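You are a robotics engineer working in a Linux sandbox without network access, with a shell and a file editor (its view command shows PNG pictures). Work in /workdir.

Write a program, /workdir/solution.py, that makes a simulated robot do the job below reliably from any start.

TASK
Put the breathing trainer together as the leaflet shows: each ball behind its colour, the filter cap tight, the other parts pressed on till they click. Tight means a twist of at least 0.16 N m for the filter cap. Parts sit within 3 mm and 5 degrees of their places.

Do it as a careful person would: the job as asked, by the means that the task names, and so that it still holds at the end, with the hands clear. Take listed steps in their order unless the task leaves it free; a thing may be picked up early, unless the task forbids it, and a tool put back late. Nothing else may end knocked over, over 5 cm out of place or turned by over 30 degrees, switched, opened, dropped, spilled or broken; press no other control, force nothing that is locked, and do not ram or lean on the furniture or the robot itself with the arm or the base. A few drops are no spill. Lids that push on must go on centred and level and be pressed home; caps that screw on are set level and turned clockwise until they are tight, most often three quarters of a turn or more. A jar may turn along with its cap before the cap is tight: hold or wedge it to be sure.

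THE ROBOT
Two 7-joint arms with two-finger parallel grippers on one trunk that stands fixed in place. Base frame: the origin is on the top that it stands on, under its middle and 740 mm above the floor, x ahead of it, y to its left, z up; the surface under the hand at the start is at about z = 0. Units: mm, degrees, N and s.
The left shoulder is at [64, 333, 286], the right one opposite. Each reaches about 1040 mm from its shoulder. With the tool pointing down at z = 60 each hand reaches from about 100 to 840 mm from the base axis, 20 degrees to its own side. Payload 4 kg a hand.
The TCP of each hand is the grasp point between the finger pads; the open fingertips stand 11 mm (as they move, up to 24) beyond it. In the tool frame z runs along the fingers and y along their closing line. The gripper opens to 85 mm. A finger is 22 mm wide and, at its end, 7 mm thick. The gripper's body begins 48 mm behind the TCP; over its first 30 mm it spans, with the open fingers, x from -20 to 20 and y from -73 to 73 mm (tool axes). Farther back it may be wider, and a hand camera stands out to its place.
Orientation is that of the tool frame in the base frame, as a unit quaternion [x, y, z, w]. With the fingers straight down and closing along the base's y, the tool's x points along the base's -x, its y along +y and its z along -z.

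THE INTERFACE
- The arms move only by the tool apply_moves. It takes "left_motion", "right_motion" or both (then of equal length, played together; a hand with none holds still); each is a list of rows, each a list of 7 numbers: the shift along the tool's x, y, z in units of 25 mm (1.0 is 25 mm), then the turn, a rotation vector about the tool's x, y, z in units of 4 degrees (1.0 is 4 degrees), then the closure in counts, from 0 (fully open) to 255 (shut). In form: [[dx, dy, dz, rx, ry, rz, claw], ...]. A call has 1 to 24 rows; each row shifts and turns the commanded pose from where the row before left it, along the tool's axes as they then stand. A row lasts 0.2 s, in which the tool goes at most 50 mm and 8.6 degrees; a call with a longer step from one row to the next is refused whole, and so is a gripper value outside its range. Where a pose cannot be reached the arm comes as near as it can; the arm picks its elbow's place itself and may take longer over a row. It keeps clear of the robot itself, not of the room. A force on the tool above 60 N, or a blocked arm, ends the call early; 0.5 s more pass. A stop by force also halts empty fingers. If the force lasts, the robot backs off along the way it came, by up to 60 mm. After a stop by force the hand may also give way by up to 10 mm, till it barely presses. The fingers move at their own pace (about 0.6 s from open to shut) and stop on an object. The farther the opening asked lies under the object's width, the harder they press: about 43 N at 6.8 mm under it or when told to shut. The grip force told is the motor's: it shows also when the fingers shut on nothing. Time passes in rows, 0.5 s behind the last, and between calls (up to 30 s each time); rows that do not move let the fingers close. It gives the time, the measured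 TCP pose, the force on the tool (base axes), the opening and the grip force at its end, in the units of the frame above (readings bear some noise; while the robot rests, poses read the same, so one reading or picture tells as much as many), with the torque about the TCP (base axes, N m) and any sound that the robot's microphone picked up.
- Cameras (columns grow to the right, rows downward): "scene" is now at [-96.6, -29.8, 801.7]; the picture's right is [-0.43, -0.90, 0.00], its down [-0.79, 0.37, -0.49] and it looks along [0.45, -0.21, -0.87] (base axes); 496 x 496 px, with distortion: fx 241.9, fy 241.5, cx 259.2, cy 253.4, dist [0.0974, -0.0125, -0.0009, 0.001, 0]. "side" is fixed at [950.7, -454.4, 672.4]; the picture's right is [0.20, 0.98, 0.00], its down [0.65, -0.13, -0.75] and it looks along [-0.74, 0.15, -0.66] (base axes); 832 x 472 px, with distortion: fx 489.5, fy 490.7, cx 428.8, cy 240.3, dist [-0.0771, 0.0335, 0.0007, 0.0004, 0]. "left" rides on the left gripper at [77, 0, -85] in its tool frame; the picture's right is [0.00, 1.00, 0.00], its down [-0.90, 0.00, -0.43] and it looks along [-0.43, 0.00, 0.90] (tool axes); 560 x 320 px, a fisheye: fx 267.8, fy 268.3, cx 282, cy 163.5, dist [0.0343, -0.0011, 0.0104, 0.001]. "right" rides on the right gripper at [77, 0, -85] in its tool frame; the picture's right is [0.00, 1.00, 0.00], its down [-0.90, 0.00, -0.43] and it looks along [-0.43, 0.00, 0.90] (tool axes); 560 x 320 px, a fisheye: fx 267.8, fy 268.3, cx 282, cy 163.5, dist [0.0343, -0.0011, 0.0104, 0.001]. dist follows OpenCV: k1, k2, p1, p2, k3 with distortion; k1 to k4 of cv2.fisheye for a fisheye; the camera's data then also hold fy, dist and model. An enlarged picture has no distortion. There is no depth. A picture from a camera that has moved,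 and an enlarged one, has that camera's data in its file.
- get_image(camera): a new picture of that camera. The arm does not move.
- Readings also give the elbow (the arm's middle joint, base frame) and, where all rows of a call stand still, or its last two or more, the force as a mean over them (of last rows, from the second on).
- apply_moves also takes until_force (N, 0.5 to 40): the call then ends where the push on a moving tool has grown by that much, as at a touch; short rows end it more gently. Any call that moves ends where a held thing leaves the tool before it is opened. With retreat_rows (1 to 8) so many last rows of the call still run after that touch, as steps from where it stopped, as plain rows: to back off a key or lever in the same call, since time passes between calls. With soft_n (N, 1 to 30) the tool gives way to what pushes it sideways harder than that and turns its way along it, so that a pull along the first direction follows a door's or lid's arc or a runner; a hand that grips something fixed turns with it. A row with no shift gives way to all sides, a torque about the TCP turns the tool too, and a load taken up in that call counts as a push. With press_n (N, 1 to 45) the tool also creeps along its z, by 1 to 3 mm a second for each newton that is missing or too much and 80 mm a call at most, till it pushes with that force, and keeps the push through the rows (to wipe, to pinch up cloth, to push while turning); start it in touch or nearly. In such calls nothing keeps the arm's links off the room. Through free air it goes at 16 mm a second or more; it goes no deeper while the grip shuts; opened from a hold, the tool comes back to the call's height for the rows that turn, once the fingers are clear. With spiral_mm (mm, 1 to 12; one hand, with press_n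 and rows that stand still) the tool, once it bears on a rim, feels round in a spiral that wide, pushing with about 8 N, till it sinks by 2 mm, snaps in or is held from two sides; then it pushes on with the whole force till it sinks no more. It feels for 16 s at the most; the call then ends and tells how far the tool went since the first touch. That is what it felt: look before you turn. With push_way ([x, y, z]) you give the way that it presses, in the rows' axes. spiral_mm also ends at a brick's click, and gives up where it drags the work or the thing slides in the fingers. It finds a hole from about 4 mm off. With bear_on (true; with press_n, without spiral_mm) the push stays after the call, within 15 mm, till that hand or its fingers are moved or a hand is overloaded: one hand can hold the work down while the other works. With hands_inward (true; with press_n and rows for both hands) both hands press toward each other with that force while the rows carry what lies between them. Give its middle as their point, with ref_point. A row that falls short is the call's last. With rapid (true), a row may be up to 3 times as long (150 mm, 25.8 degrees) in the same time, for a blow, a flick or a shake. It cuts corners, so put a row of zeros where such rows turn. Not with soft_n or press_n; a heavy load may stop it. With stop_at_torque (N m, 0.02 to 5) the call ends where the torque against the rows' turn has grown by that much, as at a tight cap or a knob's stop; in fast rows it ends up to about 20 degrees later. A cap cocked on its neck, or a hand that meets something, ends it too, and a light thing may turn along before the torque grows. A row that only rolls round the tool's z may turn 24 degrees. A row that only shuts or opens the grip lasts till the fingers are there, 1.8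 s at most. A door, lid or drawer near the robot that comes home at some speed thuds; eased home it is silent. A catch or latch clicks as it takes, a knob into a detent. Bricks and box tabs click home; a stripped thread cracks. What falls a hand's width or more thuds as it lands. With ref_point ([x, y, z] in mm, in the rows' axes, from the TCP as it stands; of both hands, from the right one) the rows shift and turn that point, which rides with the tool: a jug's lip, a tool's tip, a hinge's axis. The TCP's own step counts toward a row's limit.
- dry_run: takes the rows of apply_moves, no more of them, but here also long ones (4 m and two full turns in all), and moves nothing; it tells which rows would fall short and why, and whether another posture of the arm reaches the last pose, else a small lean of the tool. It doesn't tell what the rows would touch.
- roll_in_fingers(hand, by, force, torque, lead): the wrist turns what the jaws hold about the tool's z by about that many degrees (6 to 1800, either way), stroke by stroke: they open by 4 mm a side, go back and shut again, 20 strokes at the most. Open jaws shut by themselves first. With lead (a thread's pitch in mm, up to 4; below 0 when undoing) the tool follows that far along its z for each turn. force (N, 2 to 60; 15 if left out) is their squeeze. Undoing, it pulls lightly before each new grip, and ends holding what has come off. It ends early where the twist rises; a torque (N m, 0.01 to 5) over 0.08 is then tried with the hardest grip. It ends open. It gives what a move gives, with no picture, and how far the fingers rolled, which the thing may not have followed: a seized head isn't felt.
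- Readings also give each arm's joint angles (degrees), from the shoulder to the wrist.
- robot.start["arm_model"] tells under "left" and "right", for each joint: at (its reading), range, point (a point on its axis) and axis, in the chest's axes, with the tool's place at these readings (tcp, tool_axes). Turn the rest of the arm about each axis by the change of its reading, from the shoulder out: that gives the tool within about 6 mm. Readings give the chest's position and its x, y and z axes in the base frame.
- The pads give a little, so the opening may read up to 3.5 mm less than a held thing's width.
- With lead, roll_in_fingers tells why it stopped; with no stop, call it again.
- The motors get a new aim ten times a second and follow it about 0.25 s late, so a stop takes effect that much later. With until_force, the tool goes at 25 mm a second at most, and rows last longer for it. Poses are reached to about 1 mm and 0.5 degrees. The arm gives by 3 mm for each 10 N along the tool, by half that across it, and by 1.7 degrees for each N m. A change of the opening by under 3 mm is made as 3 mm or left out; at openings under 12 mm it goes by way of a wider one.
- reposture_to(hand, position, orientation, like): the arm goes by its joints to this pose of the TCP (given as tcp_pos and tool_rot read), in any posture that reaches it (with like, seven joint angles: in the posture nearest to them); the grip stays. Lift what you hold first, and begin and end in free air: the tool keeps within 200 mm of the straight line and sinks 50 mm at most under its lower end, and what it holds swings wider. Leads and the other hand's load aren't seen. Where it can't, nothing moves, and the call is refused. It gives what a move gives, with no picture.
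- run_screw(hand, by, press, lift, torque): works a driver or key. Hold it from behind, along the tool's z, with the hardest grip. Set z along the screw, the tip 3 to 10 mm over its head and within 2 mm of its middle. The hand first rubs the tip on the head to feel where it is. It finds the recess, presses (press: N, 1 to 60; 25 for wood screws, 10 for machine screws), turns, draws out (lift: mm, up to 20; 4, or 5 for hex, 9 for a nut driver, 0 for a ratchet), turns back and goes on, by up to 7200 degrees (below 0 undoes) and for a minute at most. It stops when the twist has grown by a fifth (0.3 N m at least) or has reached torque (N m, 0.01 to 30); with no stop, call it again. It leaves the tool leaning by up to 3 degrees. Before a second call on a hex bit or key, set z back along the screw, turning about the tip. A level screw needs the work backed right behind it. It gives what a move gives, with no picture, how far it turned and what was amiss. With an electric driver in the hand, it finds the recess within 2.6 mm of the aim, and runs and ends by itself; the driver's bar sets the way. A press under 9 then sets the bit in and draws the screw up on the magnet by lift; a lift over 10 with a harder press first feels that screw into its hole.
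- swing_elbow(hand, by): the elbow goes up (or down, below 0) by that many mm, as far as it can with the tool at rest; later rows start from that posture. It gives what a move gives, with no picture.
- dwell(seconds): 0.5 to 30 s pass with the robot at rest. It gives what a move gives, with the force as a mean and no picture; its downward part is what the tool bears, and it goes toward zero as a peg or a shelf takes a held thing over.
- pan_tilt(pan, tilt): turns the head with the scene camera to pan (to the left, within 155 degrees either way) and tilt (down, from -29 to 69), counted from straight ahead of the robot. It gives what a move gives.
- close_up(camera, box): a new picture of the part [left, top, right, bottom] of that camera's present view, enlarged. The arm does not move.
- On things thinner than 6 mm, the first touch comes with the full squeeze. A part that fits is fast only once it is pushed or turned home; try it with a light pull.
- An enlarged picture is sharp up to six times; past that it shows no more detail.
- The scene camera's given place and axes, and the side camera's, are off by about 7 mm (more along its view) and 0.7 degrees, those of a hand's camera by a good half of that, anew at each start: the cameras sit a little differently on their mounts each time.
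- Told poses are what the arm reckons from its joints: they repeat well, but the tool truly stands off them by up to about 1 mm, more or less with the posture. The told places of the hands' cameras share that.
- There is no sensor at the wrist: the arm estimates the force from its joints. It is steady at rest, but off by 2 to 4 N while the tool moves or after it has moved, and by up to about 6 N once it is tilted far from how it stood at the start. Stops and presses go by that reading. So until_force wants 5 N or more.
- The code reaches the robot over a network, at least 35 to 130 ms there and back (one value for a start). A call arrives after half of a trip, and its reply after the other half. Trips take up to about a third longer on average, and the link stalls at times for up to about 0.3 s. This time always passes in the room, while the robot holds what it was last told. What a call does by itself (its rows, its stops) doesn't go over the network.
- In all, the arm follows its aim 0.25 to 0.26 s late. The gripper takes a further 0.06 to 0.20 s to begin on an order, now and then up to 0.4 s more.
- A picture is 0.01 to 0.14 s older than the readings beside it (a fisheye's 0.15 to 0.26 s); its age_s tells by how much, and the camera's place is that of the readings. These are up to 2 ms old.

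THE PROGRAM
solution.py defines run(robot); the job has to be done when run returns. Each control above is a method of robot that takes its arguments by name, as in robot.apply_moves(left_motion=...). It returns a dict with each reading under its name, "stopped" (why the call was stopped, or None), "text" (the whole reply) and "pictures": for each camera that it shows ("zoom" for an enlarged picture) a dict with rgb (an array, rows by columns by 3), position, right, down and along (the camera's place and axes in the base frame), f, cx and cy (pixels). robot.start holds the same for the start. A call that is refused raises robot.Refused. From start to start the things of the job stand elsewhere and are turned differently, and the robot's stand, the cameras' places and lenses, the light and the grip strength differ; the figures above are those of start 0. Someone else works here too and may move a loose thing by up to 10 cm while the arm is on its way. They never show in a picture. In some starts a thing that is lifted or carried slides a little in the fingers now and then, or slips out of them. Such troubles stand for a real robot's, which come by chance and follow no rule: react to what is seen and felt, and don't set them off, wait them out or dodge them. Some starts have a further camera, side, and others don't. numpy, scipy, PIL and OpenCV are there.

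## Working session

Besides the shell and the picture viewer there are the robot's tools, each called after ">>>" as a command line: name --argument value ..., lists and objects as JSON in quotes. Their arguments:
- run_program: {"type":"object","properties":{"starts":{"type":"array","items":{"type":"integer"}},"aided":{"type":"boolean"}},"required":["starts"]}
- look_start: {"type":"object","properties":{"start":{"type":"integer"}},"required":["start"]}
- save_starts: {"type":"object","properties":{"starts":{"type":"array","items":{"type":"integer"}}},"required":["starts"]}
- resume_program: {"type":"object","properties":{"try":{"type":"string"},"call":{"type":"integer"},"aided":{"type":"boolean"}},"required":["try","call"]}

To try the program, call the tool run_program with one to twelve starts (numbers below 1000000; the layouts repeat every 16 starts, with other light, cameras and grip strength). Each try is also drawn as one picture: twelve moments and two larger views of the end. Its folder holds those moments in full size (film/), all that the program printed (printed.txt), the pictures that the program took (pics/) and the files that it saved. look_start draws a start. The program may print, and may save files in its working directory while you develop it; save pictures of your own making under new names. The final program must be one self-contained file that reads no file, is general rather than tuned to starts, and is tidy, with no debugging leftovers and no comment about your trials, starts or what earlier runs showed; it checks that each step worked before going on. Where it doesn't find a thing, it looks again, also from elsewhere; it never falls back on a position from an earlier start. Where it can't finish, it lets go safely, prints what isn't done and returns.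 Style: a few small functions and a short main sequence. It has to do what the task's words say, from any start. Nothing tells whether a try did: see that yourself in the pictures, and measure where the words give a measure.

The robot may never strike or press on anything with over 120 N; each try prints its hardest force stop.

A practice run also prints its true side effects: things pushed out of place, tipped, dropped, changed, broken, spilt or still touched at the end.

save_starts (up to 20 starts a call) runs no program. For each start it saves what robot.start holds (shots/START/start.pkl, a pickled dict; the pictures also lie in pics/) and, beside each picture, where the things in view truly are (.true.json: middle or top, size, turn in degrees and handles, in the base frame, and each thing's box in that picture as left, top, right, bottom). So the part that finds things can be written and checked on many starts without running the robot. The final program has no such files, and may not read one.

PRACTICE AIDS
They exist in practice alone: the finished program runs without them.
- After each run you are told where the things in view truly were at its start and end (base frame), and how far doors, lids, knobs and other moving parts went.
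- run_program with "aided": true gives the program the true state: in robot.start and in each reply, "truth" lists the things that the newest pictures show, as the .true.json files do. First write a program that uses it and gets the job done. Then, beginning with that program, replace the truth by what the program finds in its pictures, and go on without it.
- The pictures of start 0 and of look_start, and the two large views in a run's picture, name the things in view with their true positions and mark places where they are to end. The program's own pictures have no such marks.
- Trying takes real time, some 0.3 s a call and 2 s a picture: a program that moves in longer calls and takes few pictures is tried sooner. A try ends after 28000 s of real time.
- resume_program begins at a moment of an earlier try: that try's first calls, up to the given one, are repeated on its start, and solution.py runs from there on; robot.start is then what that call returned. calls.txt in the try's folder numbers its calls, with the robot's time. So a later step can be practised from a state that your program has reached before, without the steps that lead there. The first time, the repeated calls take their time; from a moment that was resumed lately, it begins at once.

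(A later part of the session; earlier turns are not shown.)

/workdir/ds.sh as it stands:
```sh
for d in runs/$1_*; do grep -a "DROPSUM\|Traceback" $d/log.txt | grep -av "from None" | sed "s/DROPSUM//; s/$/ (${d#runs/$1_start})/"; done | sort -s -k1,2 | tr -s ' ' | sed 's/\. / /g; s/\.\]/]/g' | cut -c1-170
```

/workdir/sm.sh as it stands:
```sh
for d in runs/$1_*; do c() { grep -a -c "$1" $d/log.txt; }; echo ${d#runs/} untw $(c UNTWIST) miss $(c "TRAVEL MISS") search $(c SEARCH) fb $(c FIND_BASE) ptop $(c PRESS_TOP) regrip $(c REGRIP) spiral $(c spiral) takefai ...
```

>>> run_program --starts '[162,163,164,165,166,167,168,169]' --aided true

```text
start 162: the program ran to its end; ended at 1216 s after 669 calls; force stops 0; side effects: none; picture: runs/048_start162/film.png
truly, at the start (base frame, mm): trainer base middle [306.0, -320.0, 17.0], turned -39.0 degrees; red ball middle [171.0, -233.0, 22.0], turned 32.0 degrees; yellow ball middle [118.0, -148.0, 22.0], turned 32.0 degrees; green ball middle [145.0, -191.0, 22.0], turned 32.0 degrees; air filter middle [376.0, -437.0, 12.0], turned 75.0 degrees; clear tube middle [250.0, -143.0, 53.0], turned -41.0 degrees; clear tube middle [175.0, -91.0, 53.0], turned -50.0 degrees; clear tube middle [90.0, -43.0, 53.0], turned -49.0 degrees; air pipe middle [419.0, -396.0, 53.0], turned -71.0 degrees; top bridge middle [574.0, -479.0, 11.0], turned -40.0 degrees; filter cap middle [464.0, -506.0, 22.0], turned 12.0 degrees; ribbed connector middle [557.0, -556.0, 25.0], turned -30.0 degrees; mouthpiece middle [336.0, -553.0, 17.0], turned -49.0 degrees; dust cap middle [446.0, -614.0, 8.0], turned -42.0 degrees; leaflet middle [518.0, -114.0, 133.0], turned -31.0 degrees; ball rest middle [145.0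, -191.0, 6.0], turned -58.0 degrees
truly, at the end (base frame, mm): trainer base middle [298.0, -327.0, 17.0], turned -33.0 degrees; red ball middle [264.0, -274.0, 43.0], turned -1.0 degrees; yellow ball middle [299.0, -296.0, 43.0], turned 40.0 degrees; green ball middle [335.0, -319.0, 43.0], turned -65.0 degrees; air filter middle [332.0, -381.0, 35.0], turned -95.0 degrees; clear tube middle [264.0, -273.0, 73.0], turned -59.0 degrees; clear tube middle [299.0, -296.0, 73.0], turned 160.0 degrees; clear tube middle [334.0, -319.0, 73.0], turned 152.0 degrees; air pipe middle [364.0, -339.0, 73.0], turned -95.0 degrees; top bridge middle [312.0, -305.0, 128.0], turned -33.0 degrees; filter cap middle [332.0, -381.0, 42.0], turned 30.0 degrees; ribbed connector middle [332.0, -381.0, 77.0], turned 71.0 degrees; mouthpiece middle [332.0, -381.0, 110.0], turned 53.0 degrees; dust cap middle [332.0, -381.0, 123.0], turned 6.0 degrees; ball rest middle [144.0, -191.0, 6.0], turned -58.0 degrees; leaflet middle [518.0, -114.0, 133.0], turned -31.0 degrees
tilts [('air filter', 180), ('clear tube', 180), ('mouthpiece', 2), ('dust cap', 2)]
clicks 8

start 163: the program ran to its end; ended at 1388 s after 749 calls; force stops 0; side effects: none; picture: runs/048_start163/film.png
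truly, at the start (base frame, mm): trainer base middle [325.0, -299.0, 17.0], turned -15.0 degrees; red ball middle [47.0, -212.0, 22.0], turned 9.0 degrees; yellow ball middle [31.0, -113.0, 22.0], turned 9.0 degrees; green ball middle [39.0, -162.0, 22.0], turned 9.0 degrees; air filter middle [281.0, -527.0, 12.0], turned 31.0 degrees; clear tube middle [169.0, -261.0, 53.0], turned -35.0 degrees; clear tube middle [221.0, -149.0, 53.0], turned -78.0 degrees; clear tube middle [113.0, -43.0, 53.0], turned -39.0 degrees; air pipe middle [453.0, -399.0, 53.0], turned -29.0 degrees; top bridge middle [562.0, -559.0, 11.0], turned -39.0 degrees; filter cap middle [443.0, -552.0, 22.0], turned 48.0 degrees; ribbed connector middle [392.0, -674.0, 25.0], turned -62.0 degrees; mouthpiece middle [352.0, -558.0, 17.0], turned -59.0 degrees; dust cap middle [386.0, -502.0, 8.0], turned -32.0 degrees; leaflet middle [523.0, -168.0, 133.0], turned -49.0 degrees
truly, at the end (base frame, mm): trainer base middle [327.0, -296.0, 17.0], turned -20.0 degrees; red ball middle [281.0, -252.0, 43.0], turned -115.0 degrees; yellow ball middle [321.0, -268.0, 43.0], turned -15.0 degrees; green ball middle [361.0, -281.0, 43.0], turned -81.0 degrees; air filter middle [372.0, -342.0, 36.0], turned -112.0 degrees; clear tube middle [282.0, -252.0, 73.0], turned -59.0 degrees; clear tube middle [360.0, -281.0, 73.0], turned -175.0 degrees; clear tube middle [321.0, -266.0, 73.0], turned -30.0 degrees; air pipe middle [394.0, -293.0, 73.0], turned -20.0 degrees; top bridge middle [336.0, -272.0, 128.0], turned -20.0 degrees; filter cap middle [372.0, -342.0, 42.0], turned -155.0 degrees; ribbed connector middle [372.0, -342.0, 77.0], turned -144.0 degrees; mouthpiece middle [372.0, -342.0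, 109.0], turned 120.0 degrees; dust cap middle [372.0, -342.0, 123.0], turned -27.0 degrees; leaflet middle [525.0, -167.0, 133.0], turned -49.0 degrees; ball rest middle [39.0, -162.0, 6.0], turned -81.0 degrees
tilts [('clear tube', 180)]
clicks 8

start 164: the program ran to its end; ended at 2072 s after 1034 calls; force stops 0; side effects: trainer dust cap on the floor; picture: runs/048_start164/film.png
truly, at the start (base frame, mm): trainer base middle [230.0, 303.0, 17.0], turned -158.0 degrees; red ball middle [349.0, 496.0, 22.0], turned -65.0 degrees; yellow ball middle [439.0, 538.0, 22.0], turned -65.0 degrees; green ball middle [394.0, 517.0, 22.0], turned -65.0 degrees; air filter middle [125.0, 165.0, 12.0], turned -52.0 degrees; clear tube middle [362.0, 372.0, 53.0], turned -139.0 degrees; clear tube middle [312.0, 428.0, 53.0], turned -125.0 degrees; clear tube middle [550.0, 545.0, 53.0], turned -131.0 degrees; air pipe middle [169.0, 118.0, 53.0], turned -149.0 degrees; top bridge middle [234.0, 81.0, 11.0], turned -125.0 degrees; filter cap middle [46.0, 178.0, 22.0], turned -59.0 degrees; ribbed connector middle [95.0, 128.0, 25.0], turned -105.0 degrees; mouthpiece middle [92.0, 245.0, 17.0], turned -108.0 degrees; dust cap middle [-41.0, 221.0, 8.0], turned -171.0 degrees; leaflet middle [472.0, 63.0, 133.0], turned -128.0 degrees; ball rest middle [394.0, 517.0, 6.0], turned -155.0 degrees
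truly, at the end (base frame, mm): trainer base middle [230.0, 310.0, 17.0], turned -148.0 degrees; red ball middle [293.0, 320.0, 43.0], turned -74.0 degrees; yellow ball middle [257.0, 297.0, 43.0], turned -123.0 degrees; green ball middle [223.0, 273.0, 43.0], turned -97.0 degrees; air filter middle [167.0, 302.0, 37.0], turned 59.0 degrees; clear tube middle [293.0, 319.0, 73.0], turned -147.0 degrees; clear tube middle [258.0, 296.0, 73.0], turned 133.0 degrees; clear tube middle [222.0, 274.0, 73.0], turned 8.0 degrees; air pipe middle [192.0, 255.0, 73.0], turned -87.0 degrees; top bridge middle [244.0, 288.0, 128.0], turned -147.0 degrees; filter cap middle [167.0, 301.0, 42.0], turned -5.0 degrees; ribbed connector middle [167.0, 301.0, 77.0], turned -94.0 degrees; mouthpiece middle [167.0, 301.0, 109.0], turned -73.0 degrees; dust cap middle [731.0, 98.0, -728.0], turned 158.0 degrees; ball rest middle [394.0, 517.0, 6.0], turned -155.0 degrees; leaflet middle [472.0, 63.0, 133.0], turned -128.0 degrees
tilts [('clear tube', 180), ('ribbed connector', 1), ('mouthpiece', 1), ('dust cap', 90)]
clicks 7

start 165: the program ran to its end; ended at 2037 s after 615 calls; force stops 0; side effects: trainer hose on the floor; picture: runs/048_start165/film.png
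truly, at the start (base frame, mm): trainer base middle [268.0, -362.0, 17.0], turned -36.0 degrees; red ball middle [178.0, -211.0, 22.0], turned 51.0 degrees; yellow ball middle [100.0, -147.0, 22.0], turned 51.0 degrees; green ball middle [139.0, -179.0, 22.0], turned 51.0 degrees; air filter middle [362.0, -462.0, 12.0], turned 63.0 degrees; clear tube middle [275.0, -181.0, 53.0], turned -65.0 degrees; clear tube middle [215.0, -83.0, 53.0], turned -56.0 degrees; clear tube middle [63.0, -77.0, 53.0], turned -16.0 degrees; air pipe middle [462.0, -459.0, 53.0], turned -68.0 degrees; top bridge middle [617.0, -426.0, 11.0], turned -32.0 degrees; filter cap middle [449.0, -529.0, 22.0], turned 32.0 degrees; ribbed connector middle [307.0, -584.0, 25.0], turned -23.0 degrees; mouthpiece middle [342.0, -534.0, 17.0], turned -45.0 degrees; dust cap middle [393.0, -637.0, 8.0], turned -70.0 degrees; leaflet middle [441.0, -68.0, 133.0], turned -35.0 degrees; ball rest middle [139.0, -179.0, 6.0], turned -39.0 degrees
truly, at the end (base frame, mm): trainer base middle [266.0, -365.0, 17.0], turned -33.0 degrees; red ball middle [178.0, -211.0, 22.0], turned 51.0 degrees; yellow ball middle [100.0, -147.0, 22.0], turned 51.0 degrees; green ball middle [139.0, -179.0, 22.0], turned 51.0 degrees; air filter middle [300.0, -419.0, 35.0], turned 89.0 degrees; clear tube middle [464.0, -221.0, 16.0], turned -129.0 degrees; clear tube middle [231.0, -312.0, 73.0], turned -87.0 degrees; clear tube middle [266.0, -334.0, 73.0], turned 25.0 degrees; air pipe middle [332.0, -377.0, 73.0], turned -131.0 degrees; top bridge middle [618.0, -425.0, 11.0], turned -30.0 degrees; filter cap middle [300.0, -419.0, 42.0], turned 69.0 degrees; ribbed connector middle [679.0, -429.0, -728.0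], turned 80.0 degrees; mouthpiece middle [342.0, -534.0, 17.0], turned -45.0 degrees; dust cap middle [393.0, -637.0, 8.0], turned -70.0 degrees; ball rest middle [139.0, -179.0, 6.0], turned -39.0 degrees; leaflet middle [441.0, -68.0, 133.0], turned -35.0 degrees
tilts [('air filter', 180), ('clear tube', 90), ('ribbed connector', 90)]
clicks 3

start 166: the program ran to its end; ended at 1757 s after 881 calls; force stops 0; side effects: none; picture: runs/048_start166/film.png
truly, at the start (base frame, mm): trainer base middle [260.0, -265.0, 17.0], turned -84.0 degrees; red ball middle [2.0, -225.0, 22.0], turned 8.0 degrees; yellow ball middle [-12.0, -126.0, 22.0], turned 8.0 degrees; green ball middle [-5.0, -175.0, 22.0], turned 8.0 degrees; air filter middle [412.0, -352.0, 12.0], turned 49.0 degrees; clear tube middle [157.0, -175.0, 53.0], turned -30.0 degrees; clear tube middle [87.0, -119.0, 53.0], turned -22.0 degrees; clear tube middle [228.0, -49.0, 53.0], turned -52.0 degrees; air pipe middle [431.0, -415.0, 53.0], turned -31.0 degrees; top bridge middle [567.0, -427.0, 11.0], turned -49.0 degrees; filter cap middle [380.0, -510.0, 22.0], turned 71.0 degrees; ribbed connector middle [543.0, -496.0, 25.0], turned -80.0 degrees; mouthpiece middle [285.0, -468.0, 17.0], turned -17.0 degrees; dust cap middle [437.0, -600.0, 8.0], turned -73.0 degrees; leaflet middle [505.0, -148.0, 133.0], turned -48.0 degrees
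truly, at the end (base frame, mm): trainer base middle [263.0, -262.0, 17.0], turned -82.0 degrees; red ball middle [282.0, -200.0, 43.0], turned -41.0 degrees; yellow ball middle [-40.0, -57.0, 13.0], turned -120.0 degrees; green ball middle [293.0, -284.0, 43.0], turned -149.0 degrees; air filter middle [244.0, -323.0, 35.0], turned -110.0 degrees; clear tube middle [293.0, -284.0, 73.0], turned 155.0 degrees; clear tube middle [287.0, -242.0, 73.0], turned 126.0 degrees; clear tube middle [281.0, -201.0, 73.0], turned 12.0 degrees; air pipe middle [297.0, -320.0, 73.0], turned -34.0 degrees; top bridge middle [289.0, -258.0, 128.0], turned -82.0 degrees; filter cap middle [244.0, -323.0, 42.0], turned 129.0 degrees; ribbed connector middle [244.0, -322.0, 77.0], turned -16.0 degrees; mouthpiece middle [245.0, -322.0, 111.0], turned 114.0 degrees; dust cap middle [202.0, -348.0, 8.0], turned -91.0 degrees; leaflet middle [505.0, -148.0, 133.0], turned -48.0 degrees; ball rest middle [-5.0, -174.0, 6.0], turned -81.0 degrees
tilts [('ribbed connector', 1), ('mouthpiece', 5), ('dust cap', 180)]
clicks 7

start 167: the program ran to its end; ended at 1961 s after 697 calls; force stops 0; side effects: none; picture: runs/048_start167/film.png
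truly, at the start (base frame, mm): trainer base middle [252.0, -298.0, 17.0], turned -23.0 degrees; red ball middle [119.0, -209.0, 22.0], turned 41.0 degrees; yellow ball middle [54.0, -133.0, 22.0], turned 41.0 degrees; green ball middle [87.0, -171.0, 22.0], turned 41.0 degrees; air filter middle [273.0, -469.0, 12.0], turned 61.0 degrees; clear tube middle [228.0, -110.0, 53.0], turned -54.0 degrees; clear tube middle [140.0, -114.0, 53.0], turned -15.0 degrees; clear tube middle [144.0, 20.0, 53.0], turned -8.0 degrees; air pipe middle [449.0, -387.0, 53.0], turned -45.0 degrees; top bridge middle [543.0, -495.0, 11.0], turned -27.0 degrees; filter cap middle [379.0, -383.0, 22.0], turned 35.0 degrees; ribbed connector middle [417.0, -440.0, 25.0], turned -68.0 degrees; mouthpiece middle [303.0, -554.0, 17.0], turned -20.0 degrees; dust cap middle [234.0, -545.0, 8.0], turned -41.0 degrees; leaflet middle [432.0, -123.0, 133.0], turned -45.0 degrees; ball rest middle [87.0, -171.0, 6.0], turned -49.0 degrees
truly, at the end (base frame, mm): trainer base middle [255.0, -299.0, 17.0], turned -24.0 degrees; red ball middle [120.0, -209.0, 22.0], turned 41.0 degrees; yellow ball middle [-15.0, -96.0, 13.0], turned -119.0 degrees; green ball middle [87.0, -171.0, 22.0], turned 30.0 degrees; air filter middle [297.0, -348.0, 36.0], turned -137.0 degrees; clear tube middle [212.0, -252.0, 73.0], turned -19.0 degrees; clear tube middle [288.0, -286.0, 74.0], turned 175.0 degrees; clear tube middle [250.0, -269.0, 73.0], turned -56.0 degrees; air pipe middle [322.0, -300.0, 73.0], turned -128.0 degrees; top bridge middle [543.0, -495.0, 11.0], turned -27.0 degrees; filter cap middle [297.0, -347.0, 42.0], turned 72.0 degrees; ribbed connector middle [297.0, -347.0, 77.0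], turned 41.0 degrees; mouthpiece middle [297.0, -347.0, 110.0], turned -14.0 degrees; dust cap middle [298.0, -347.0, 123.0], turned 26.0 degrees; leaflet middle [432.0, -123.0, 133.0], turned -45.0 degrees; ball rest middle [87.0, -171.0, 6.0], turned -49.0 degrees
tilts [('mouthpiece', 2), ('dust cap', 2)]
clicks 6

start 168: the program ran to its end; ended at 1746 s after 871 calls; force stops 0; side effects: none; picture: runs/048_start168/film.png
truly, at the start (base frame, mm): trainer base middle [287.0, -320.0, 17.0], turned -10.0 degrees; red ball middle [40.0, -212.0, 22.0], turned 36.0 degrees; yellow ball middle [-19.0, -131.0, 22.0], turned 36.0 degrees; green ball middle [10.0, -172.0, 22.0], turned 36.0 degrees; air filter middle [377.0, -416.0, 12.0], turned 70.0 degrees; clear tube middle [111.0, -158.0, 53.0], turned -70.0 degrees; clear tube middle [229.0, -135.0, 53.0], turned -70.0 degrees; clear tube middle [71.0, -52.0, 53.0], turned -57.0 degrees; air pipe middle [385.0, -233.0, 53.0], turned -62.0 degrees; top bridge middle [527.0, -458.0, 11.0], turned -71.0 degrees; filter cap middle [400.0, -490.0, 22.0], turned 60.0 degrees; ribbed connector middle [434.0, -571.0, 25.0], turned -26.0 degrees; mouthpiece middle [239.0, -498.0, 17.0], turned -33.0 degrees; dust cap middle [357.0, -567.0, 8.0], turned -61.0 degrees; leaflet middle [539.0, -158.0, 133.0], turned -54.0 degrees
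truly, at the end (base frame, mm): 
tilts []
clicks 7

start 169: the program ran to its end; ended at 1472 s after 769 calls; force stops 0; side effects: none; picture: runs/048_start169/film.png
truly, at the start (base frame, mm): trainer base middle [286.0, -295.0, 17.0], turned -18.0 degrees; red ball middle [144.0, -186.0, 22.0], turned 38.0 degrees; yellow ball middle [82.0, -108.0, 22.0], turned 38.0 degrees; green ball middle [113.0, -147.0, 22.0], turned 38.0 degrees; air filter middle [320.0, -446.0, 12.0], turned 39.0 degrees; clear tube middle [223.0, -158.0, 53.0], turned -47.0 degrees; clear tube middle [166.0, -99.0, 53.0], turned -21.0 degrees; clear tube middle [15.0, -88.0, 53.0], turned -37.0 degrees; air pipe middle [412.0, -373.0, 53.0], turned -77.0 degrees; top bridge middle [561.0, -431.0, 11.0], turned -18.0 degrees; filter cap middle [261.0, -485.0, 22.0], turned 14.0 degrees; ribbed connector middle [457.0, -580.0, 25.0], turned -61.0 degrees; mouthpiece middle [409.0, -459.0, 17.0], turned -60.0 degrees; dust cap middle [341.0, -547.0, 8.0], turned -75.0 degrees; leaflet middle [369.0, -46.0, 133.0], turned -37.0 degrees
truly, at the end (base frame, mm): trainer base middle [286.0, -301.0, 17.0], turned -15.0 degrees; red ball middle [144.0, -186.0, 22.0], turned 39.0 degrees; yellow ball middle [81.0, -108.0, 22.0], turned 39.0 degrees; green ball middle [113.0, -147.0, 22.0], turned 39.0 degrees; air filter middle [335.0, -343.0, 35.0], turned 173.0 degrees; clear tube middle [293.0, -231.0, 15.0], turned -106.0 degrees; clear tube middle [237.0, -261.0, 73.0], turned -101.0 degrees; clear tube middle [103.0, -35.0, 16.0], turned 5.0 degrees; air pipe middle [353.0, -293.0, 73.0], turned 26.0 degrees; top bridge middle [561.0, -431.0,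 11.0], turned -18.0 degrees; filter cap middle [335.0, -343.0, 42.0], turned 59.0 degrees; ribbed connector middle [335.0, -343.0, 77.0], turned 96.0 degrees; mouthpiece middle [336.0, -343.0, 110.0], turned -154.0 degrees; dust cap middle [362.0, -601.0, 8.0], turned 87.0 degrees; leaflet middle [369.0, -45.0, 133.0], turned -38.0 degrees; ball rest middle [113.0, -147.0, 6.0], turned -51.0 degrees
tilts [('clear tube', 90), ('clear tube', 90), ('mouthpiece', 3), ('dust cap', 180)]
clicks 4
```

```bash
cd /workdir && sh ds.sh 048; grep -a "DROPSUM.*from None" runs/048_*/log.txt | grep -av "> ok"; sh sm.sh 048
```

```text
 connector #329-407 from [ 215 -176 213] rests [ 222 -216 12] tilt 90 -> ok (169)
 connector #481-610 from [ 135 -122 213] rests [ 380 156 -712] tilt 67 -> I cannot find the connector (165)
 connector #494-569 from [ 82 -27 212] rests [135 -32 12] tilt 90 -> ok (167)
 connector #515-576 from [ 82 -48 210] rests [119 -90 12] tilt 90 -> ok (163)
 connector #527-566 from [ 58 -27 141] rests [ 58 -27 87] tilt 4 -> ok (168)
 connector #556-617 from [271 -31 210] rests [283 -28 12] tilt 90 -> ok (162)
 connector #674-790 from [ 57 -23 214] rests [105 227 12] tilt 90 -> ok (164)
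 connector #690-713 from [ 56 -22 166] rests [ 57 -26 86] tilt 3 -> ok (166)
 dust cap #642-663 from [ 59 -27 184] rests [ 58 -27 124] tilt 3 -> ok (162)
 dust cap #674-743 from [ 68 -35 192] rests [ 172 -214 12] tilt 90 -> ok (163)
 dust cap #839-876 from [ 58 -26 184] rests [ 77 -75 8] tilt 180 -> the dust cap lies where I cannot take it (166)
 dust cap #670-691 from [ 59 -28 183] rests [ 58 -28 124] tilt 2 -> ok (167)
 dust cap #590-865 from [ 59 -28 184] rests [ 335 -115 11] tilt 90 -> I cannot get hold of the dust cap (168)
 dust cap #508-764 from [ 121 -201 191] rests [ 180 -259 13] tilt 90 -> I cannot get hold of the dust cap (169)
 filter #44-101 from [ 86 -101 202] rests [ 24 -168 11] tilt 90 -> ok (167)
 filter #45-156 from [ 63 4 205] rests [50 1 31] tilt 90 -> ok (164)
 filter #48-207 from [ 72 -26 204] rests [454 6 11] tilt 90 -> ok (165)
 filter #49-188 from [ 60 -28 102] rests [ 421 -223 11] tilt 90 -> ok (168)
 filter #50-122 from [ 61 -30 101] rests [ -6 -38 31] tilt 90 -> ok (169)
 filter #50-144 from [ 59 -26 103] rests [69 96 11] tilt 90 -> ok (163)
 filter #51-121 from [ 64 -26 203] rests [13 -6 32] tilt 180 -> ok (162)
 filter #55-147 from [ 59 -25 103] rests [-19 114 11] tilt 90 -> ok (166)
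 mouthpiece #407-508 from flip rests [ 25 -149 17] tilt 0 -> ok (169)
 mouthpiece #566-590 from [ 58 -30 182] rests [ 58 -28 118] tilt 3 -> ok (168)
 mouthpiece #569-670 from flip rests [ 47 -146 17] tilt 0 -> ok (167)
 mouthpiece #576-674 from flip rests [176 -35 17] tilt 0 -> ok (163)
 mouthpiece #617-642 from [ 58 -28 180] rests [ 58 -27 118] tilt 4 -> ok (162)
 mouthpiece #713-839 from [118 -3 213] rests [127 11 13] tilt 83 -> ok (166)
 mouthpiece #790-889 from flip rests [ 28 172 16] tilt 0 -> ok (164)
 tube #174-199 from [-59 27 160] rests [-58 25 74] tilt 0 -> ok (167)
 tube #195-263 from [-102 112 265] rests [-16 64 15] tilt 90 -> ok (169)
 tube #196-238 from [-156 107 263] rests [-57 27 113] tilt 0 -> ok (162)
 tube #199-237 from [-142 118 265] rests [-232 53 24] tilt 91 -> ok (167)
 tube #230-275 from [-98 24 265] rests [-115 17 53] tilt 0 -> ok (163)
 tube #237-474 from [ 28 29 159] rests [27 26 74] tilt 0 -> I cannot find the tube (167)
 tube #238-318 from [-153 122 263] rests [-233 30 24] tilt 90 -> ok (162)
 tube #261-282 from [-56 28 160] rests [-58 25 74] tilt 0 -> ok (168)
 tube #263-286 from [-187 142 314] rests [-247 207 16] tilt 90 -> the tube lies where I cannot take it (169)
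 tube #275-317 from [-111 93 265] rests [-37 139 16] tilt 90 -> ok (163)
 tube #280-324 from [-101 -54 265] rests [-47 -19 41] tilt 84 -> ok (166)
 tube #280-396 from [-56 45 265] rests [ 75 229 16] tilt 90 -> ok (165)
 tube #282-322 from [-157 132 266] rests [-98 180 16] tilt 90 -> ok (168)
 tube #300-342 from [-78 7 262] rests [-175 -44 16] tilt 90 -> ok (164)
 tube #317-393 from [ 22 5 267] rests [ 11 -25 73] tilt 180 -> ok (163)
 tube #318-440 from [140 91 263] rests [166 149 16] tilt 90 -> ok (162)
 tube #322-416 from [ 349 -172 263] rests [ 269 -186 16] tilt 90 -> ok (168)
 tube #324-416 from [-172 -147 264] rests [-155 -201 21] tilt 84 -> ok (166)
 tube #342-451 from [-130 45 267] rests [-247 116 16] tilt 90 -> ok (164)
 tube #396-458 from [-60 83 265] rests [ 1 88 16] tilt 90 -> ok (165)
 tube #416-508 from [152 88 262] rests [251 43 16] tilt 90 -> ok (166)
 tube #451-574 from [-30 52 267] rests [-38 130 16] tilt 90 -> ok (164)
runs/048_start164/log.txt:DROPSUM dust cap #889-1028 from None rests [ 28. 172.  16.] tilt 0 -> I cannot find the dust cap
runs/048_start165/log.txt:DROPSUM tube #458-460 from None rests [ 1. 88. 16.] tilt 90 -> the tube lies where I cannot take it
runs/048_start166/log.txt:DROPSUM yellow ball #528-614 from None rests [251.  43.  16.] tilt 90 -> I cannot get hold of the yellow ball
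048_start162 untw 2 miss 6 search 14 fb 0 ptop 0 regrip 4 spiral 0 takefail 8 ballin 3 thud 5 left 1
048_start163 untw 2 miss 7 search 17 fb 0 ptop 0 regrip 6 spiral 0 takefail 10 ballin 3 thud 9 left 2
048_start164 untw 7 miss 19 search 20 fb 0 ptop 1 regrip 4 spiral 0 takefail 14 ballin 3 thud 11 left 5
048_start165 untw 4 miss 8 search 7 fb 0 ptop 0 regrip 4 spiral 0 takefail 3 ballin 0 thud 7 left 1
048_start166 untw 8 miss 13 search 17 fb 0 ptop 0 regrip 5 spiral 0 takefail 22 ballin 2 thud 7 left 0
048_start167 untw 6 miss 8 search 11 fb 0 ptop 0 regrip 4 spiral 0 takefail 9 ballin 0 thud 4 left 0
048_start168 untw 4 miss 3 search 19 fb 0 ptop 1 regrip 7 spiral 0 takefail 15 ballin 3 thud 3 left 0
048_start169 untw 2 miss 5 search 24 fb 0 ptop 2 regrip 2 spiral 0 takefail 19 ballin 0 thud 4 left 1
```

```bash
cd /workdir && f() { awk "/== $2 #$3/,/DROPSUM $2 #$3/" runs/048_start$1/log.txt | grep -av "cand\|^      @" | cut -c1-170 | head -$4; echo; }; f 169 "dust cap" 508 75; f 167 tube 237 50
```

```text
== dust cap #508 cpu 148
  plan dust cap H-40 L5 -> H-6 L5 cost 0.0
    #512 conf dust cap 0.97 q0.91 [ 341.5 -547.1    0. ] 0.0 T0 err[ 0.5 -0.1 -0.5] tilt0
      #513 t967.1 [ 342.5 -548.9   27.9] w 40.5 0.0 F [ 0.5 -0.1 -0.2] Tz -0.02 until_force=15
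    #515 conf dust cap 0.97 q0.87 [ 341.3 -547.2    0. ] 0.0 T0 err[ 0.3 -0.2 -0.5] tilt0
      #517 t971.1 [ 348.4 -526.3  190.2] w 37.6 0.0 F [ 1.1 -1.9 -0.9] Tz -0.04 heard: thud
  DEV DROP [ 121. -201.  191.]
  TRAVEL MISS [ 348.8 -526.3  190.4] [ 336.2 -342.9  183.1] H-6 L5 J[  5  13  38 119   1  46  -8]
  aim None
    agree 0.91 [ 336.2 -685.8    7.5] 0 T0
    agree 0.77 [ 338.2 -686.6   12. ] -7 T90
    agree 0.96 [ 336.2 -685.7    7.5] 0 T180
  SEARCH dust cap T180 
    #532 conf dust cap 0.95 q0.60 [ 334.8 -686.6   15. ] 0.0 T180 
      #533 t996.8 [ 345.5 -686.3   27.5] w 39.5 0.1 F [ 0.2 -1.9  1.9] Tz -0.49 until_force=15
  take dust cap lying True at [ 334.8 -686.2    7.5] held 8 H0 L40 True
      #538 t1010.5 [ 405.4 -588.    23.5] w 23.9 59.7 F [ 0.2 -0.9  2.5] Tz -0.33 until_force=6 stopped in row 1 (right hand): the force on the tool changed by as much as
  put [(array([ 405.6, -586.9,   22.2]), 'H-140 L-50')]
  RESTS [390.0, -598.0, 12.0] [ 180. -259.   13.] tilt 90
    agree 0.77 [ 390.7 -598.     7.5] 0 T0
    agree 0.91 [ 390.9 -597.4   11.7] 40 T92
    agree 0.80 [ 390.3 -596.3    7.5] 0 T180
  SEARCH dust cap T92 err[ 0.9  0.6 -0.3] tilt90
    #553 conf dust cap 0.87 q0.63 [ 385.2 -602.4   11.9] 39.9 T92 err[ 1.   0.4 -0.3] tilt90
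      #554 t1042.1 [ 402.2 -588.3   25.7] w 40.5 0.0 F [-0.3 -1.5  1.4] Tz -0.29 until_force=15
  take dust cap lying True at [ 391.  -597.6   11.7] held 10 H-140 L-50 True
      #558 t1051.5 [ 291.4 -553.8   25.4] w 23.2 59.5 F [-0.1 -0.1  2.3] Tz -0.08 until_force=6 stopped in row 1 (right hand): the force on the tool changed by as much as
  put [(array([ 292.4, -553. ,   21.7]), 'H-120 L42')]
    agree 0.94 [ 298.7 -539.9    7.5] 0 T0
    agree 0.75 [ 301.5 -538.2   12. ] 30 T90
    agree 0.98 [ 298.6 -539.9    7.5] 0 T180
  SEARCH dust cap T180 err[-0.4  0.1 -0.5] tilt180
    #572 conf dust cap 0.96 q0.70 [ 299.  -539.3   15. ] 0.0 T180 err[ 0.   0.7 -0.5] tilt180
      #573 t1080.8 [ 298.9 -543.3   28. ] w 40.1 0.1 F [-0.4 -0.7  1.1] Tz 0.05 until_force=15
  take dust cap lying True at [ 299.  -539.3    7.5] held 8 H-90 L15 True
      #575 t1084.3 [ 328.6 -525.9  194. ] w 6.5 0.1 F [ 0.  -0.5 -0.8] Tz -0.03 heard: thud stopped in row 9 (right hand): the held thing left the tool; the commanded pos
  TRAVEL MISS [ 328.6 -525.9  194. ] [ 393.6 -482.1   48.4] H-30 L15 J[-16  23  36 107 -19  70 -10]
  put [(array([ 393.6, -482.1,   28.4]), 'H-30 L15')]
    agree 0.93 [ 340.6 -682.9    7.5] 0 T0
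    agree 0.73 [ 341.5 -685.8   12. ] -70 T90
    agree 0.97 [ 340.6 -682.8    7.5] 0 T180
  SEARCH dust cap T180 err[ 0.6  1.2 -0.5] tilt180
    #590 conf dust cap 0.95 q0.68 [ 340.7 -683.5   15. ] 0.0 T180 err[ 0.7  0.5 -0.5] tilt180
      #591 t1113.5 [ 353.2 -683.1   25.4] w 40.5 0.1 F [ 0.1 -1.3  2.8] Tz -0.48 until_force=15
  take dust cap lying True at [ 340.7 -683.1    7.5] held 8 H-180 L-50 True
      #595 t1123.4 [ 315.4 -582.4   25.3] w 23.2 59.3 F [0.5 0.7 0. ] Tz 0.17 until_force=6 stopped in row 1 (right hand): the force on the tool changed by as much as was
  put [(array([ 315.6, -582.1,   24.2]), 'H-140 L40')]
    agree 0.56 [ 330.3 -571.5    7.5] 0 T0
    agree 0.94 [ 330.1 -572.1   12.2] 38 T89
    agree 0.70 [ 329.5 -572.     7.5] 0 T180
  SEARCH dust cap T89 err[0.1 0.9 0.2] tilt90
    #610 conf dust cap 0.99 q0.77 [ 323.9 -577.5   11.7] 39.0 T89 err[-0.3  0.2 -0.1] tilt90
      #611 t1155.7 [ 339.  -566.1   27.9] w 40.1 0.0 F [-1.1 -1.5  1.1] Tz -0.27 until_force=15
  take dust cap lying True at [ 329.6 -572.7   11.9] held 8 H38 L40 True
      #616 t1168.0 [ 268.6 -489.1   27. ] w 23.9 59.6 F [ 1.2 -1.2  1.6] Tz 0.16 until_force=6 stopped in row 2 (right hand): the force on the tool changed by as much as 
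  put [(array([ 268.1, -490.5,   27.4]), 'H-100 L41')]
    agree 0.70 [ 273.2 -478.7    7.5] 0 T0
    agree 0.91 [ 273.1 -478.1   12.1] -102 T89
    agree 0.74 [ 273.2 -478.6    7.5] 0 T180
  SEARCH dust cap T89 err[1.1 0.9 0.1] tilt90
    #630 conf dust cap 0.99 q0.74 [ 274.1 -470.    11.8] -99.7 T89 err[ 0.8  1.6 -0. ] tilt90
      #631 t1197.1 [ 271.  -487.8   27.4] w 40.9 0.1 F [0.9 1.2 1.6] Tz 0.07 until_force=15
  take dust cap lying True at [ 273.3 -477.5   12. ] held 8 H-102 L40 True
      #635 t1204.8 [ 354.8 -550.2   27.2] w 23.6 59.2 F [-0.1  0.9  1.1] Tz 0.0 until_force=6 stopped in row 2 (right hand): the force on the tool changed by as much as w
  put [(array([ 354.7, -549.2,   27.5]), 'H-120 L41')]
    agree 0.65 [ 360.7 -539.6    7.5] 0 T0
    agree 0.93 [ 360.9 -539.6   11.8] 51 T91
    agree 0.71 [ 360.7 -539.6    7.5] 0 T180
  SEARCH dust cap T91 err[ 0.9  0.4 -0.2] tilt90
    #649 conf dust cap 0.98 q0.85 [ 357.  -545.    11.8] 57.5 T90 err[ 1.1  1.3 -0.2] tilt90
      #650 t1237.3 [ 366.7 -530.5   27.7] w 40.5 0.0 F [-0.8 -0.9  0.8] Tz -0.17 until_force=15
  take dust cap lying True at [ 360.4 -538.1   11.8] held 8 H51 L40 True
      #655 t1250.4 [ 268.6 -489.3   27.4] w 23.6 59.6 F [-0.1 -1.3  2.4] Tz -0.07 until_force=6 stopped in row 2 (right hand): the force on the tool changed by as much as
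  put [(array([ 268.3, -489.8,   28.2]), 'H-100 L39')]
    agree 0.69 [ 272.  -480.8    7.5] 0 T0

== tube #237 cpu 72
    #241 conf tube 0.86 q0.46 [  85.7 -121.8   16. ] -122.1 T92 err[-5.2 -9.3 -9.4] tilt91
  take tube lying True at [  57.8 -166.3   14.6] held 105 H58 L30 False
    #245 conf tube 0.87 q0.47 [  85.3 -122.8   15.9] -122.2 T91 err[ -5.7 -10.2  -9.3] tilt91
      #246 t495.3 [  42.9 -190.2   28.2] w 47.9 0.1 F [0.6 1.6 1.1] Tz 0.16 until_force=15
  take tube lying True at [  57.5 -167.4   14.7] held 87 H58 L30 True
      #250 t504.0 [ 316.7 -472.1   25.6] w 31.5 48.6 F [1.2 1.9 1.6] Tz 0.11 until_force=6 stopped in row 2 (right hand): the force on the tool changed by as much as was 
  put [(array([ 316.5, -473.4,   30.4]), 'H60 L32')]
    agree 0.97 [ 333.2 -435.3   15.8] 60 T90
    agree 0.89 [ 335.8 -434.6   27.3] 58 T77
    agree 0.40 [ 329.  -454.3   52.6] 47 T34
  SEARCH tube T90 err[ 1.2  0.7 -0.2] tilt90
    #265 conf tube 0.99 q0.59 [ 307.5 -481.    15.3] 60.2 T90 err[ 1.6  0.6 -0.5] tilt90
      #266 t548.9 [ 320.8 -459.1   29.7] w 48.6 0.0 F [-0.2  1.3  1.1] Tz 0.2 until_force=15
  take tube lying True at [ 334.2 -435.8   15.5] held 35 H-120 L40 True
      #271 t563.8 [ 418.1 -523.9   78.9] w 31.1 48.4 F [-0.5  2.3  0.1] Tz 0.35 until_force=6 stopped in row 1 (right hand): the force on the tool changed by as much as w
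  put [(array([ 417.6, -523.7,   79.8]), 'H80 L-50')]
    agree 0.78 [ 420.4 -509.7   52.5] 0 T0
  SEARCH tube T0 err[ 0.4  0.3 -0.5] tilt0
  plan tube H-30 L5 -> H-24 L5 cost 0.0
    #286 conf tube 0.92 q0.60 [ 420.2 -509.7    0. ] 0.0 T0 err[ 0.2  0.3 -0.5] tilt0
      #287 t590.2 [ 421.2 -511.2   99.1] w 47.9 0.1 F [-0.7  0.7  2.3] Tz 0.21 until_force=15
    #289 conf tube 0.98 q0.60 [ 419.6 -509.6    0. ] 0.0 T0 err[-0.4  0.4 -0.5] tilt0
  DEV DROP [ 28.  29. 159.]
  RESTS [289.0, -286.0, 74.0] [27. 26. 74.] tilt 0
  aim None
    agree 0.38 [ 287.6 -262.2   52.3] -75 T35
      #408 t1156.2 [-26.6 -54.1 399.8] w 24.5 0.0 F [-0.2  2.1  0.6] Tz -0.1 right hand out of reach, approached as far as the arm can: row 20 (row 20: the arm would meet
  TRAVEL MISS [242.2   4.3 400. ] [-73.3 135.6 250.8] H60 L4 J[ 85  14  40  77 -16  99 -46]
  UNTWIST
  TRAVEL MISS [ 69.8  89.7 376.6] [ 618.9 -521.5  365.9] H-135 L14 J[ 78  20 -25  72  15  96  48]
  UNTWIST
  TRAVEL MISS [ 386.7 -895.3  286.4] [-11.8 145.8 376.2] H15 L9 J[-50  52  46  34 -40  98  59]
  UNTWIST
      #465 t1527.7 [-101.2  115.7  375.9] w 24.5 0.2 F [-0.6  1.3 -0.3] Tz 0.03 right hand out of reach, approached as far as the arm can: row 18 (row 18: the arm would m
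  TRAVEL MISS [-11.5 145.5 376.4] [-217.   132.1  376.2] H-165 L9 J[ -67  -29 -137   62  -27  100  -62]
  UNTWIST
      #469 t1547.5 [-165.   137.3  374.3] w 24.5 0.0 F [0.2 1.8 0.7] Tz 0.0 right hand out of reach, approached as far as the arm can: row 7 (row 7: the arm would meet th
  TRAVEL MISS [212.  -69.3 379.3] [-217.   132.1  376.2] H-165 L9 J[ 21   9 -45  87   5  96  -6]
  STUCK I cannot find the tube
DROPSUM tube #237-474 from [ 28.  29. 159.] rests [27. 26. 74.] tilt 0 -> I cannot find the tube
```

```bash
cd /workdir && for d in runs/04[78]_*; do awk -v d=${d#runs/} '/^== /{tag=$2" "$3} /  take |  plan /{last=substr($0,1,90)} /left the tool|held thing left/{print d, tag, "|", last, "|", substr($0,7,60)}' $d/log.txt; done | tr -s ' ' | cut -c1-200;  f() { awk "/== $2 #$3/,/DROPSUM $2 #$3/" runs/048_start$1/log.txt | grep -av "cand\|^      @" | cut -c1-170 | tail -$4; echo; }; f 166 mouthpiece 713 16; f 166 "dust cap" 839 24
```

```text
047_start159 bridge #371 | take bridge lying True at [ 531.2 -459.2 10.6] held 11 H-62 L40 True | #380 t960.5 [ 634.8 -419.4 194.4] w 5.9 0.0 F [ 1.6 -4.1 1
048_start162 tube #238 | plan tube H-40 L5 -> H-33 L5 cost 0.9 | #268 t527.3 [ 244.5 -145.4 263. ] w 24.3 0.1 F [-0.4 -0.1 -
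048_start163 bridge #476 | plan bridge H-39 L0 -> H-20 L0 cost 0.0 | #485 t920.2 [ 549.4 -516.9 198.3] w 30.7 0.0 F [-0.1 -0.2 
048_start163 dust cap | take dust cap lying True at [ 414.2 -556.5 12. ] held 8 H21 L30 True | #715 t1340.2 [ 319.4 -495. 189.2] w 8.0 0.1 F [-0.4 -0.8 -
048_start164 filter #45 | plan filter H70 L30 -> H-8 L30 cost 0.1 | #116 t247.9 [193.6 297.1 205.2] w 14.4 0.0 F [-2.1 -1.5 0.8
048_start164 tube #342 | take tube lying True at [183.6 478.8 15.6] held 52 H60 L40 True | #393 t753.2 [532.6 521.2 230.2] w 6.4 0.1 F [-0.1 0.9 -1.1]
048_start164 tube #451 | plan tube H40 L15 -> H20 L15 cost 0.0 | #544 t1125.0 [482.3 362.9 235.1] w 24.4 0.0 F [-1.9 -1.7 0.
048_start164 connector #674 | take connector lying True at [253.1 61.2 11.5] held 25 H48 L40 True | #719 t1436.6 [452.1 346.3 115.1] w 6.8 0.0 F [-3.4 0.7 1.7
048_start164 dust cap | plan dust cap H-140 L25 -> H-37 L25 cost 0.1 | #899 t1756.6 [-10.2 197.6 294.2] w 13.3 0.0 F [-0.3 -0.4 -1.
048_start165 tube #280 | plan tube H100 L10 -> H4 L10 cost 0.0 | #365 t1067.8 [ 241.4 -129.6 265.2] w 23.6 0.1 F [ 0.2 -1.2 
048_start169 dust cap | take dust cap lying True at [ 299. -539.3 7.5] held 8 H-90 L15 True | #575 t1084.3 [ 328.6 -525.9 194. ] w 6.5 0.1 F [ 0. -0.5 -
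  SEARCH mouthpiece T0 err[0.6 0.9 0.2] tilt0
  plan mouthpiece H120 L5 -> H9 L5 cost 0.1
    #820 conf mouthpiece 0.94 q0.67 [ 480.2 -482.6    0. ] 0.0 T0 err[0.2 0.4 0.2] tilt0
      #821 t1674.3 [ 479.3 -481.6   49.4] w 34.1 0.0 F [ 0.9  0.7 -1. ] Tz 0.18 until_force=15
    #823 conf mouthpiece 0.78 q0.66 [ 480.3 -483.2    0. ] 0.0 T0 err[ 0.3 -0.2  0.2] tilt0
    inhand8 mouthpiece q0.52 fwd -0.2 side -0.1 z -1.3 pitch 0.9 err[-1.4 -0.6 -1.2] tilt0
    inhand2 mouthpiece q0.46 fwd -0.4 side 0.0 z -0.3 pitch -0.3 err[-0.9 -0.6 -0.3] tilt0
    #829 conf base 0.86 q0.60 [ 265.1 -261.4    0.4] -81.9 T0 err[1.1 0.6 0.4] tilt0
  aim [ 247.  -322.6  142. ]
      #831 t1689.0 [ 247.6 -322.3  148.4] w 18.0 29.3 F [-0.7  1.3 11.8] Tz 0.21 press_n=12
      #832 t1690.2 [ 247.5 -322.4  147.4] w 18.0 29.2 F [-1.   1.6 15.2] Tz 0.2 press_n=17
      #833 t1691.4 [ 247.9 -322.4  146.8] w 18.0 29.4 F [-0.6  0.7 19.7] Tz 0.19 press_n=21
      #834 t1692.5 [ 248.4 -322.   146. ] w 18.0 29.5 F [-0.3  0.1 23.3] Tz 0.22 press_n=25
      #835 t1693.7 [ 248.8 -322.1  144.1] w 17.7 29.2 F [ 1.1 -0.2 26.3] Tz 0.15 press_n=29
      #836 t1694.9 [ 248.6 -322.3  139.2] w 17.7 29.1 F [ 1.6  0.7 21.6] Tz 0.13 press_n=33 heard: snap
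DROPSUM mouthpiece #713-839 from [118.  -3. 213.] rests [127.  11.  13.] tilt 83 -> ok

== dust cap #839 cpu 388
  plan dust cap H-40 L5 -> H-2 L5 cost 0.0
    #843 conf dust cap 0.97 q0.89 [ 436.9 -599.9    0. ] 0.0 T0 err[-0.1  0.1 -0.5] tilt0
      #844 t1707.9 [ 437.6 -600.7   27.4] w 40.3 0.1 F [-0.4  0.5 -0.3] Tz 0.09 until_force=15
    #846 conf dust cap 0.97 q0.81 [ 436.4 -599.6    0. ] 0.0 T0 err[-0.6  0.4 -0.5] tilt0
      #849 t1715.7 [ 247.7 -322.5  184.1] w 37.5 0.1 F [-0.9 -0.1  0. ] Tz 0.05 heard: thud
  DEV DROP [ 58. -26. 184.]
  RESTS [202.0, -348.0, 8.0] [ 77. -75.   8.] tilt 180
  aim None
  plan dust cap H-2 L10 -> H-2 L10 cost 1.4
      #856 t1723.4 [ 247.9 -323.3  145.1] w 37.5 0.1 F [0.4 0.  1. ] Tz 0.27 until_force=15
  REGRIP
  plan dust cap H48 L10 -> H-2 L10 cost 2.0
      #863 t1733.2 [ 247.2 -320.3  145.8] w 37.5 0.1 F [1.  1.1 0.1] Tz 0.15 until_force=15
  REGRIP
    agree 0.72 [ 202.6 -347.3    7.5] 0 T0
    agree 0.71 [ 204.6 -350.1   12.1] -58 T90
    agree 0.78 [ 202.5 -347.2    7.5] 0 T180
  SEARCH dust cap T180 err[ 0.5  0.8 -0.5] tilt180
  STUCK the dust cap lies where I cannot take it
DROPSUM dust cap #839-876 from [ 58. -26. 184.] rests [ 77. -75.   8.] tilt 180 -> the dust cap lies where I cannot take it
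```

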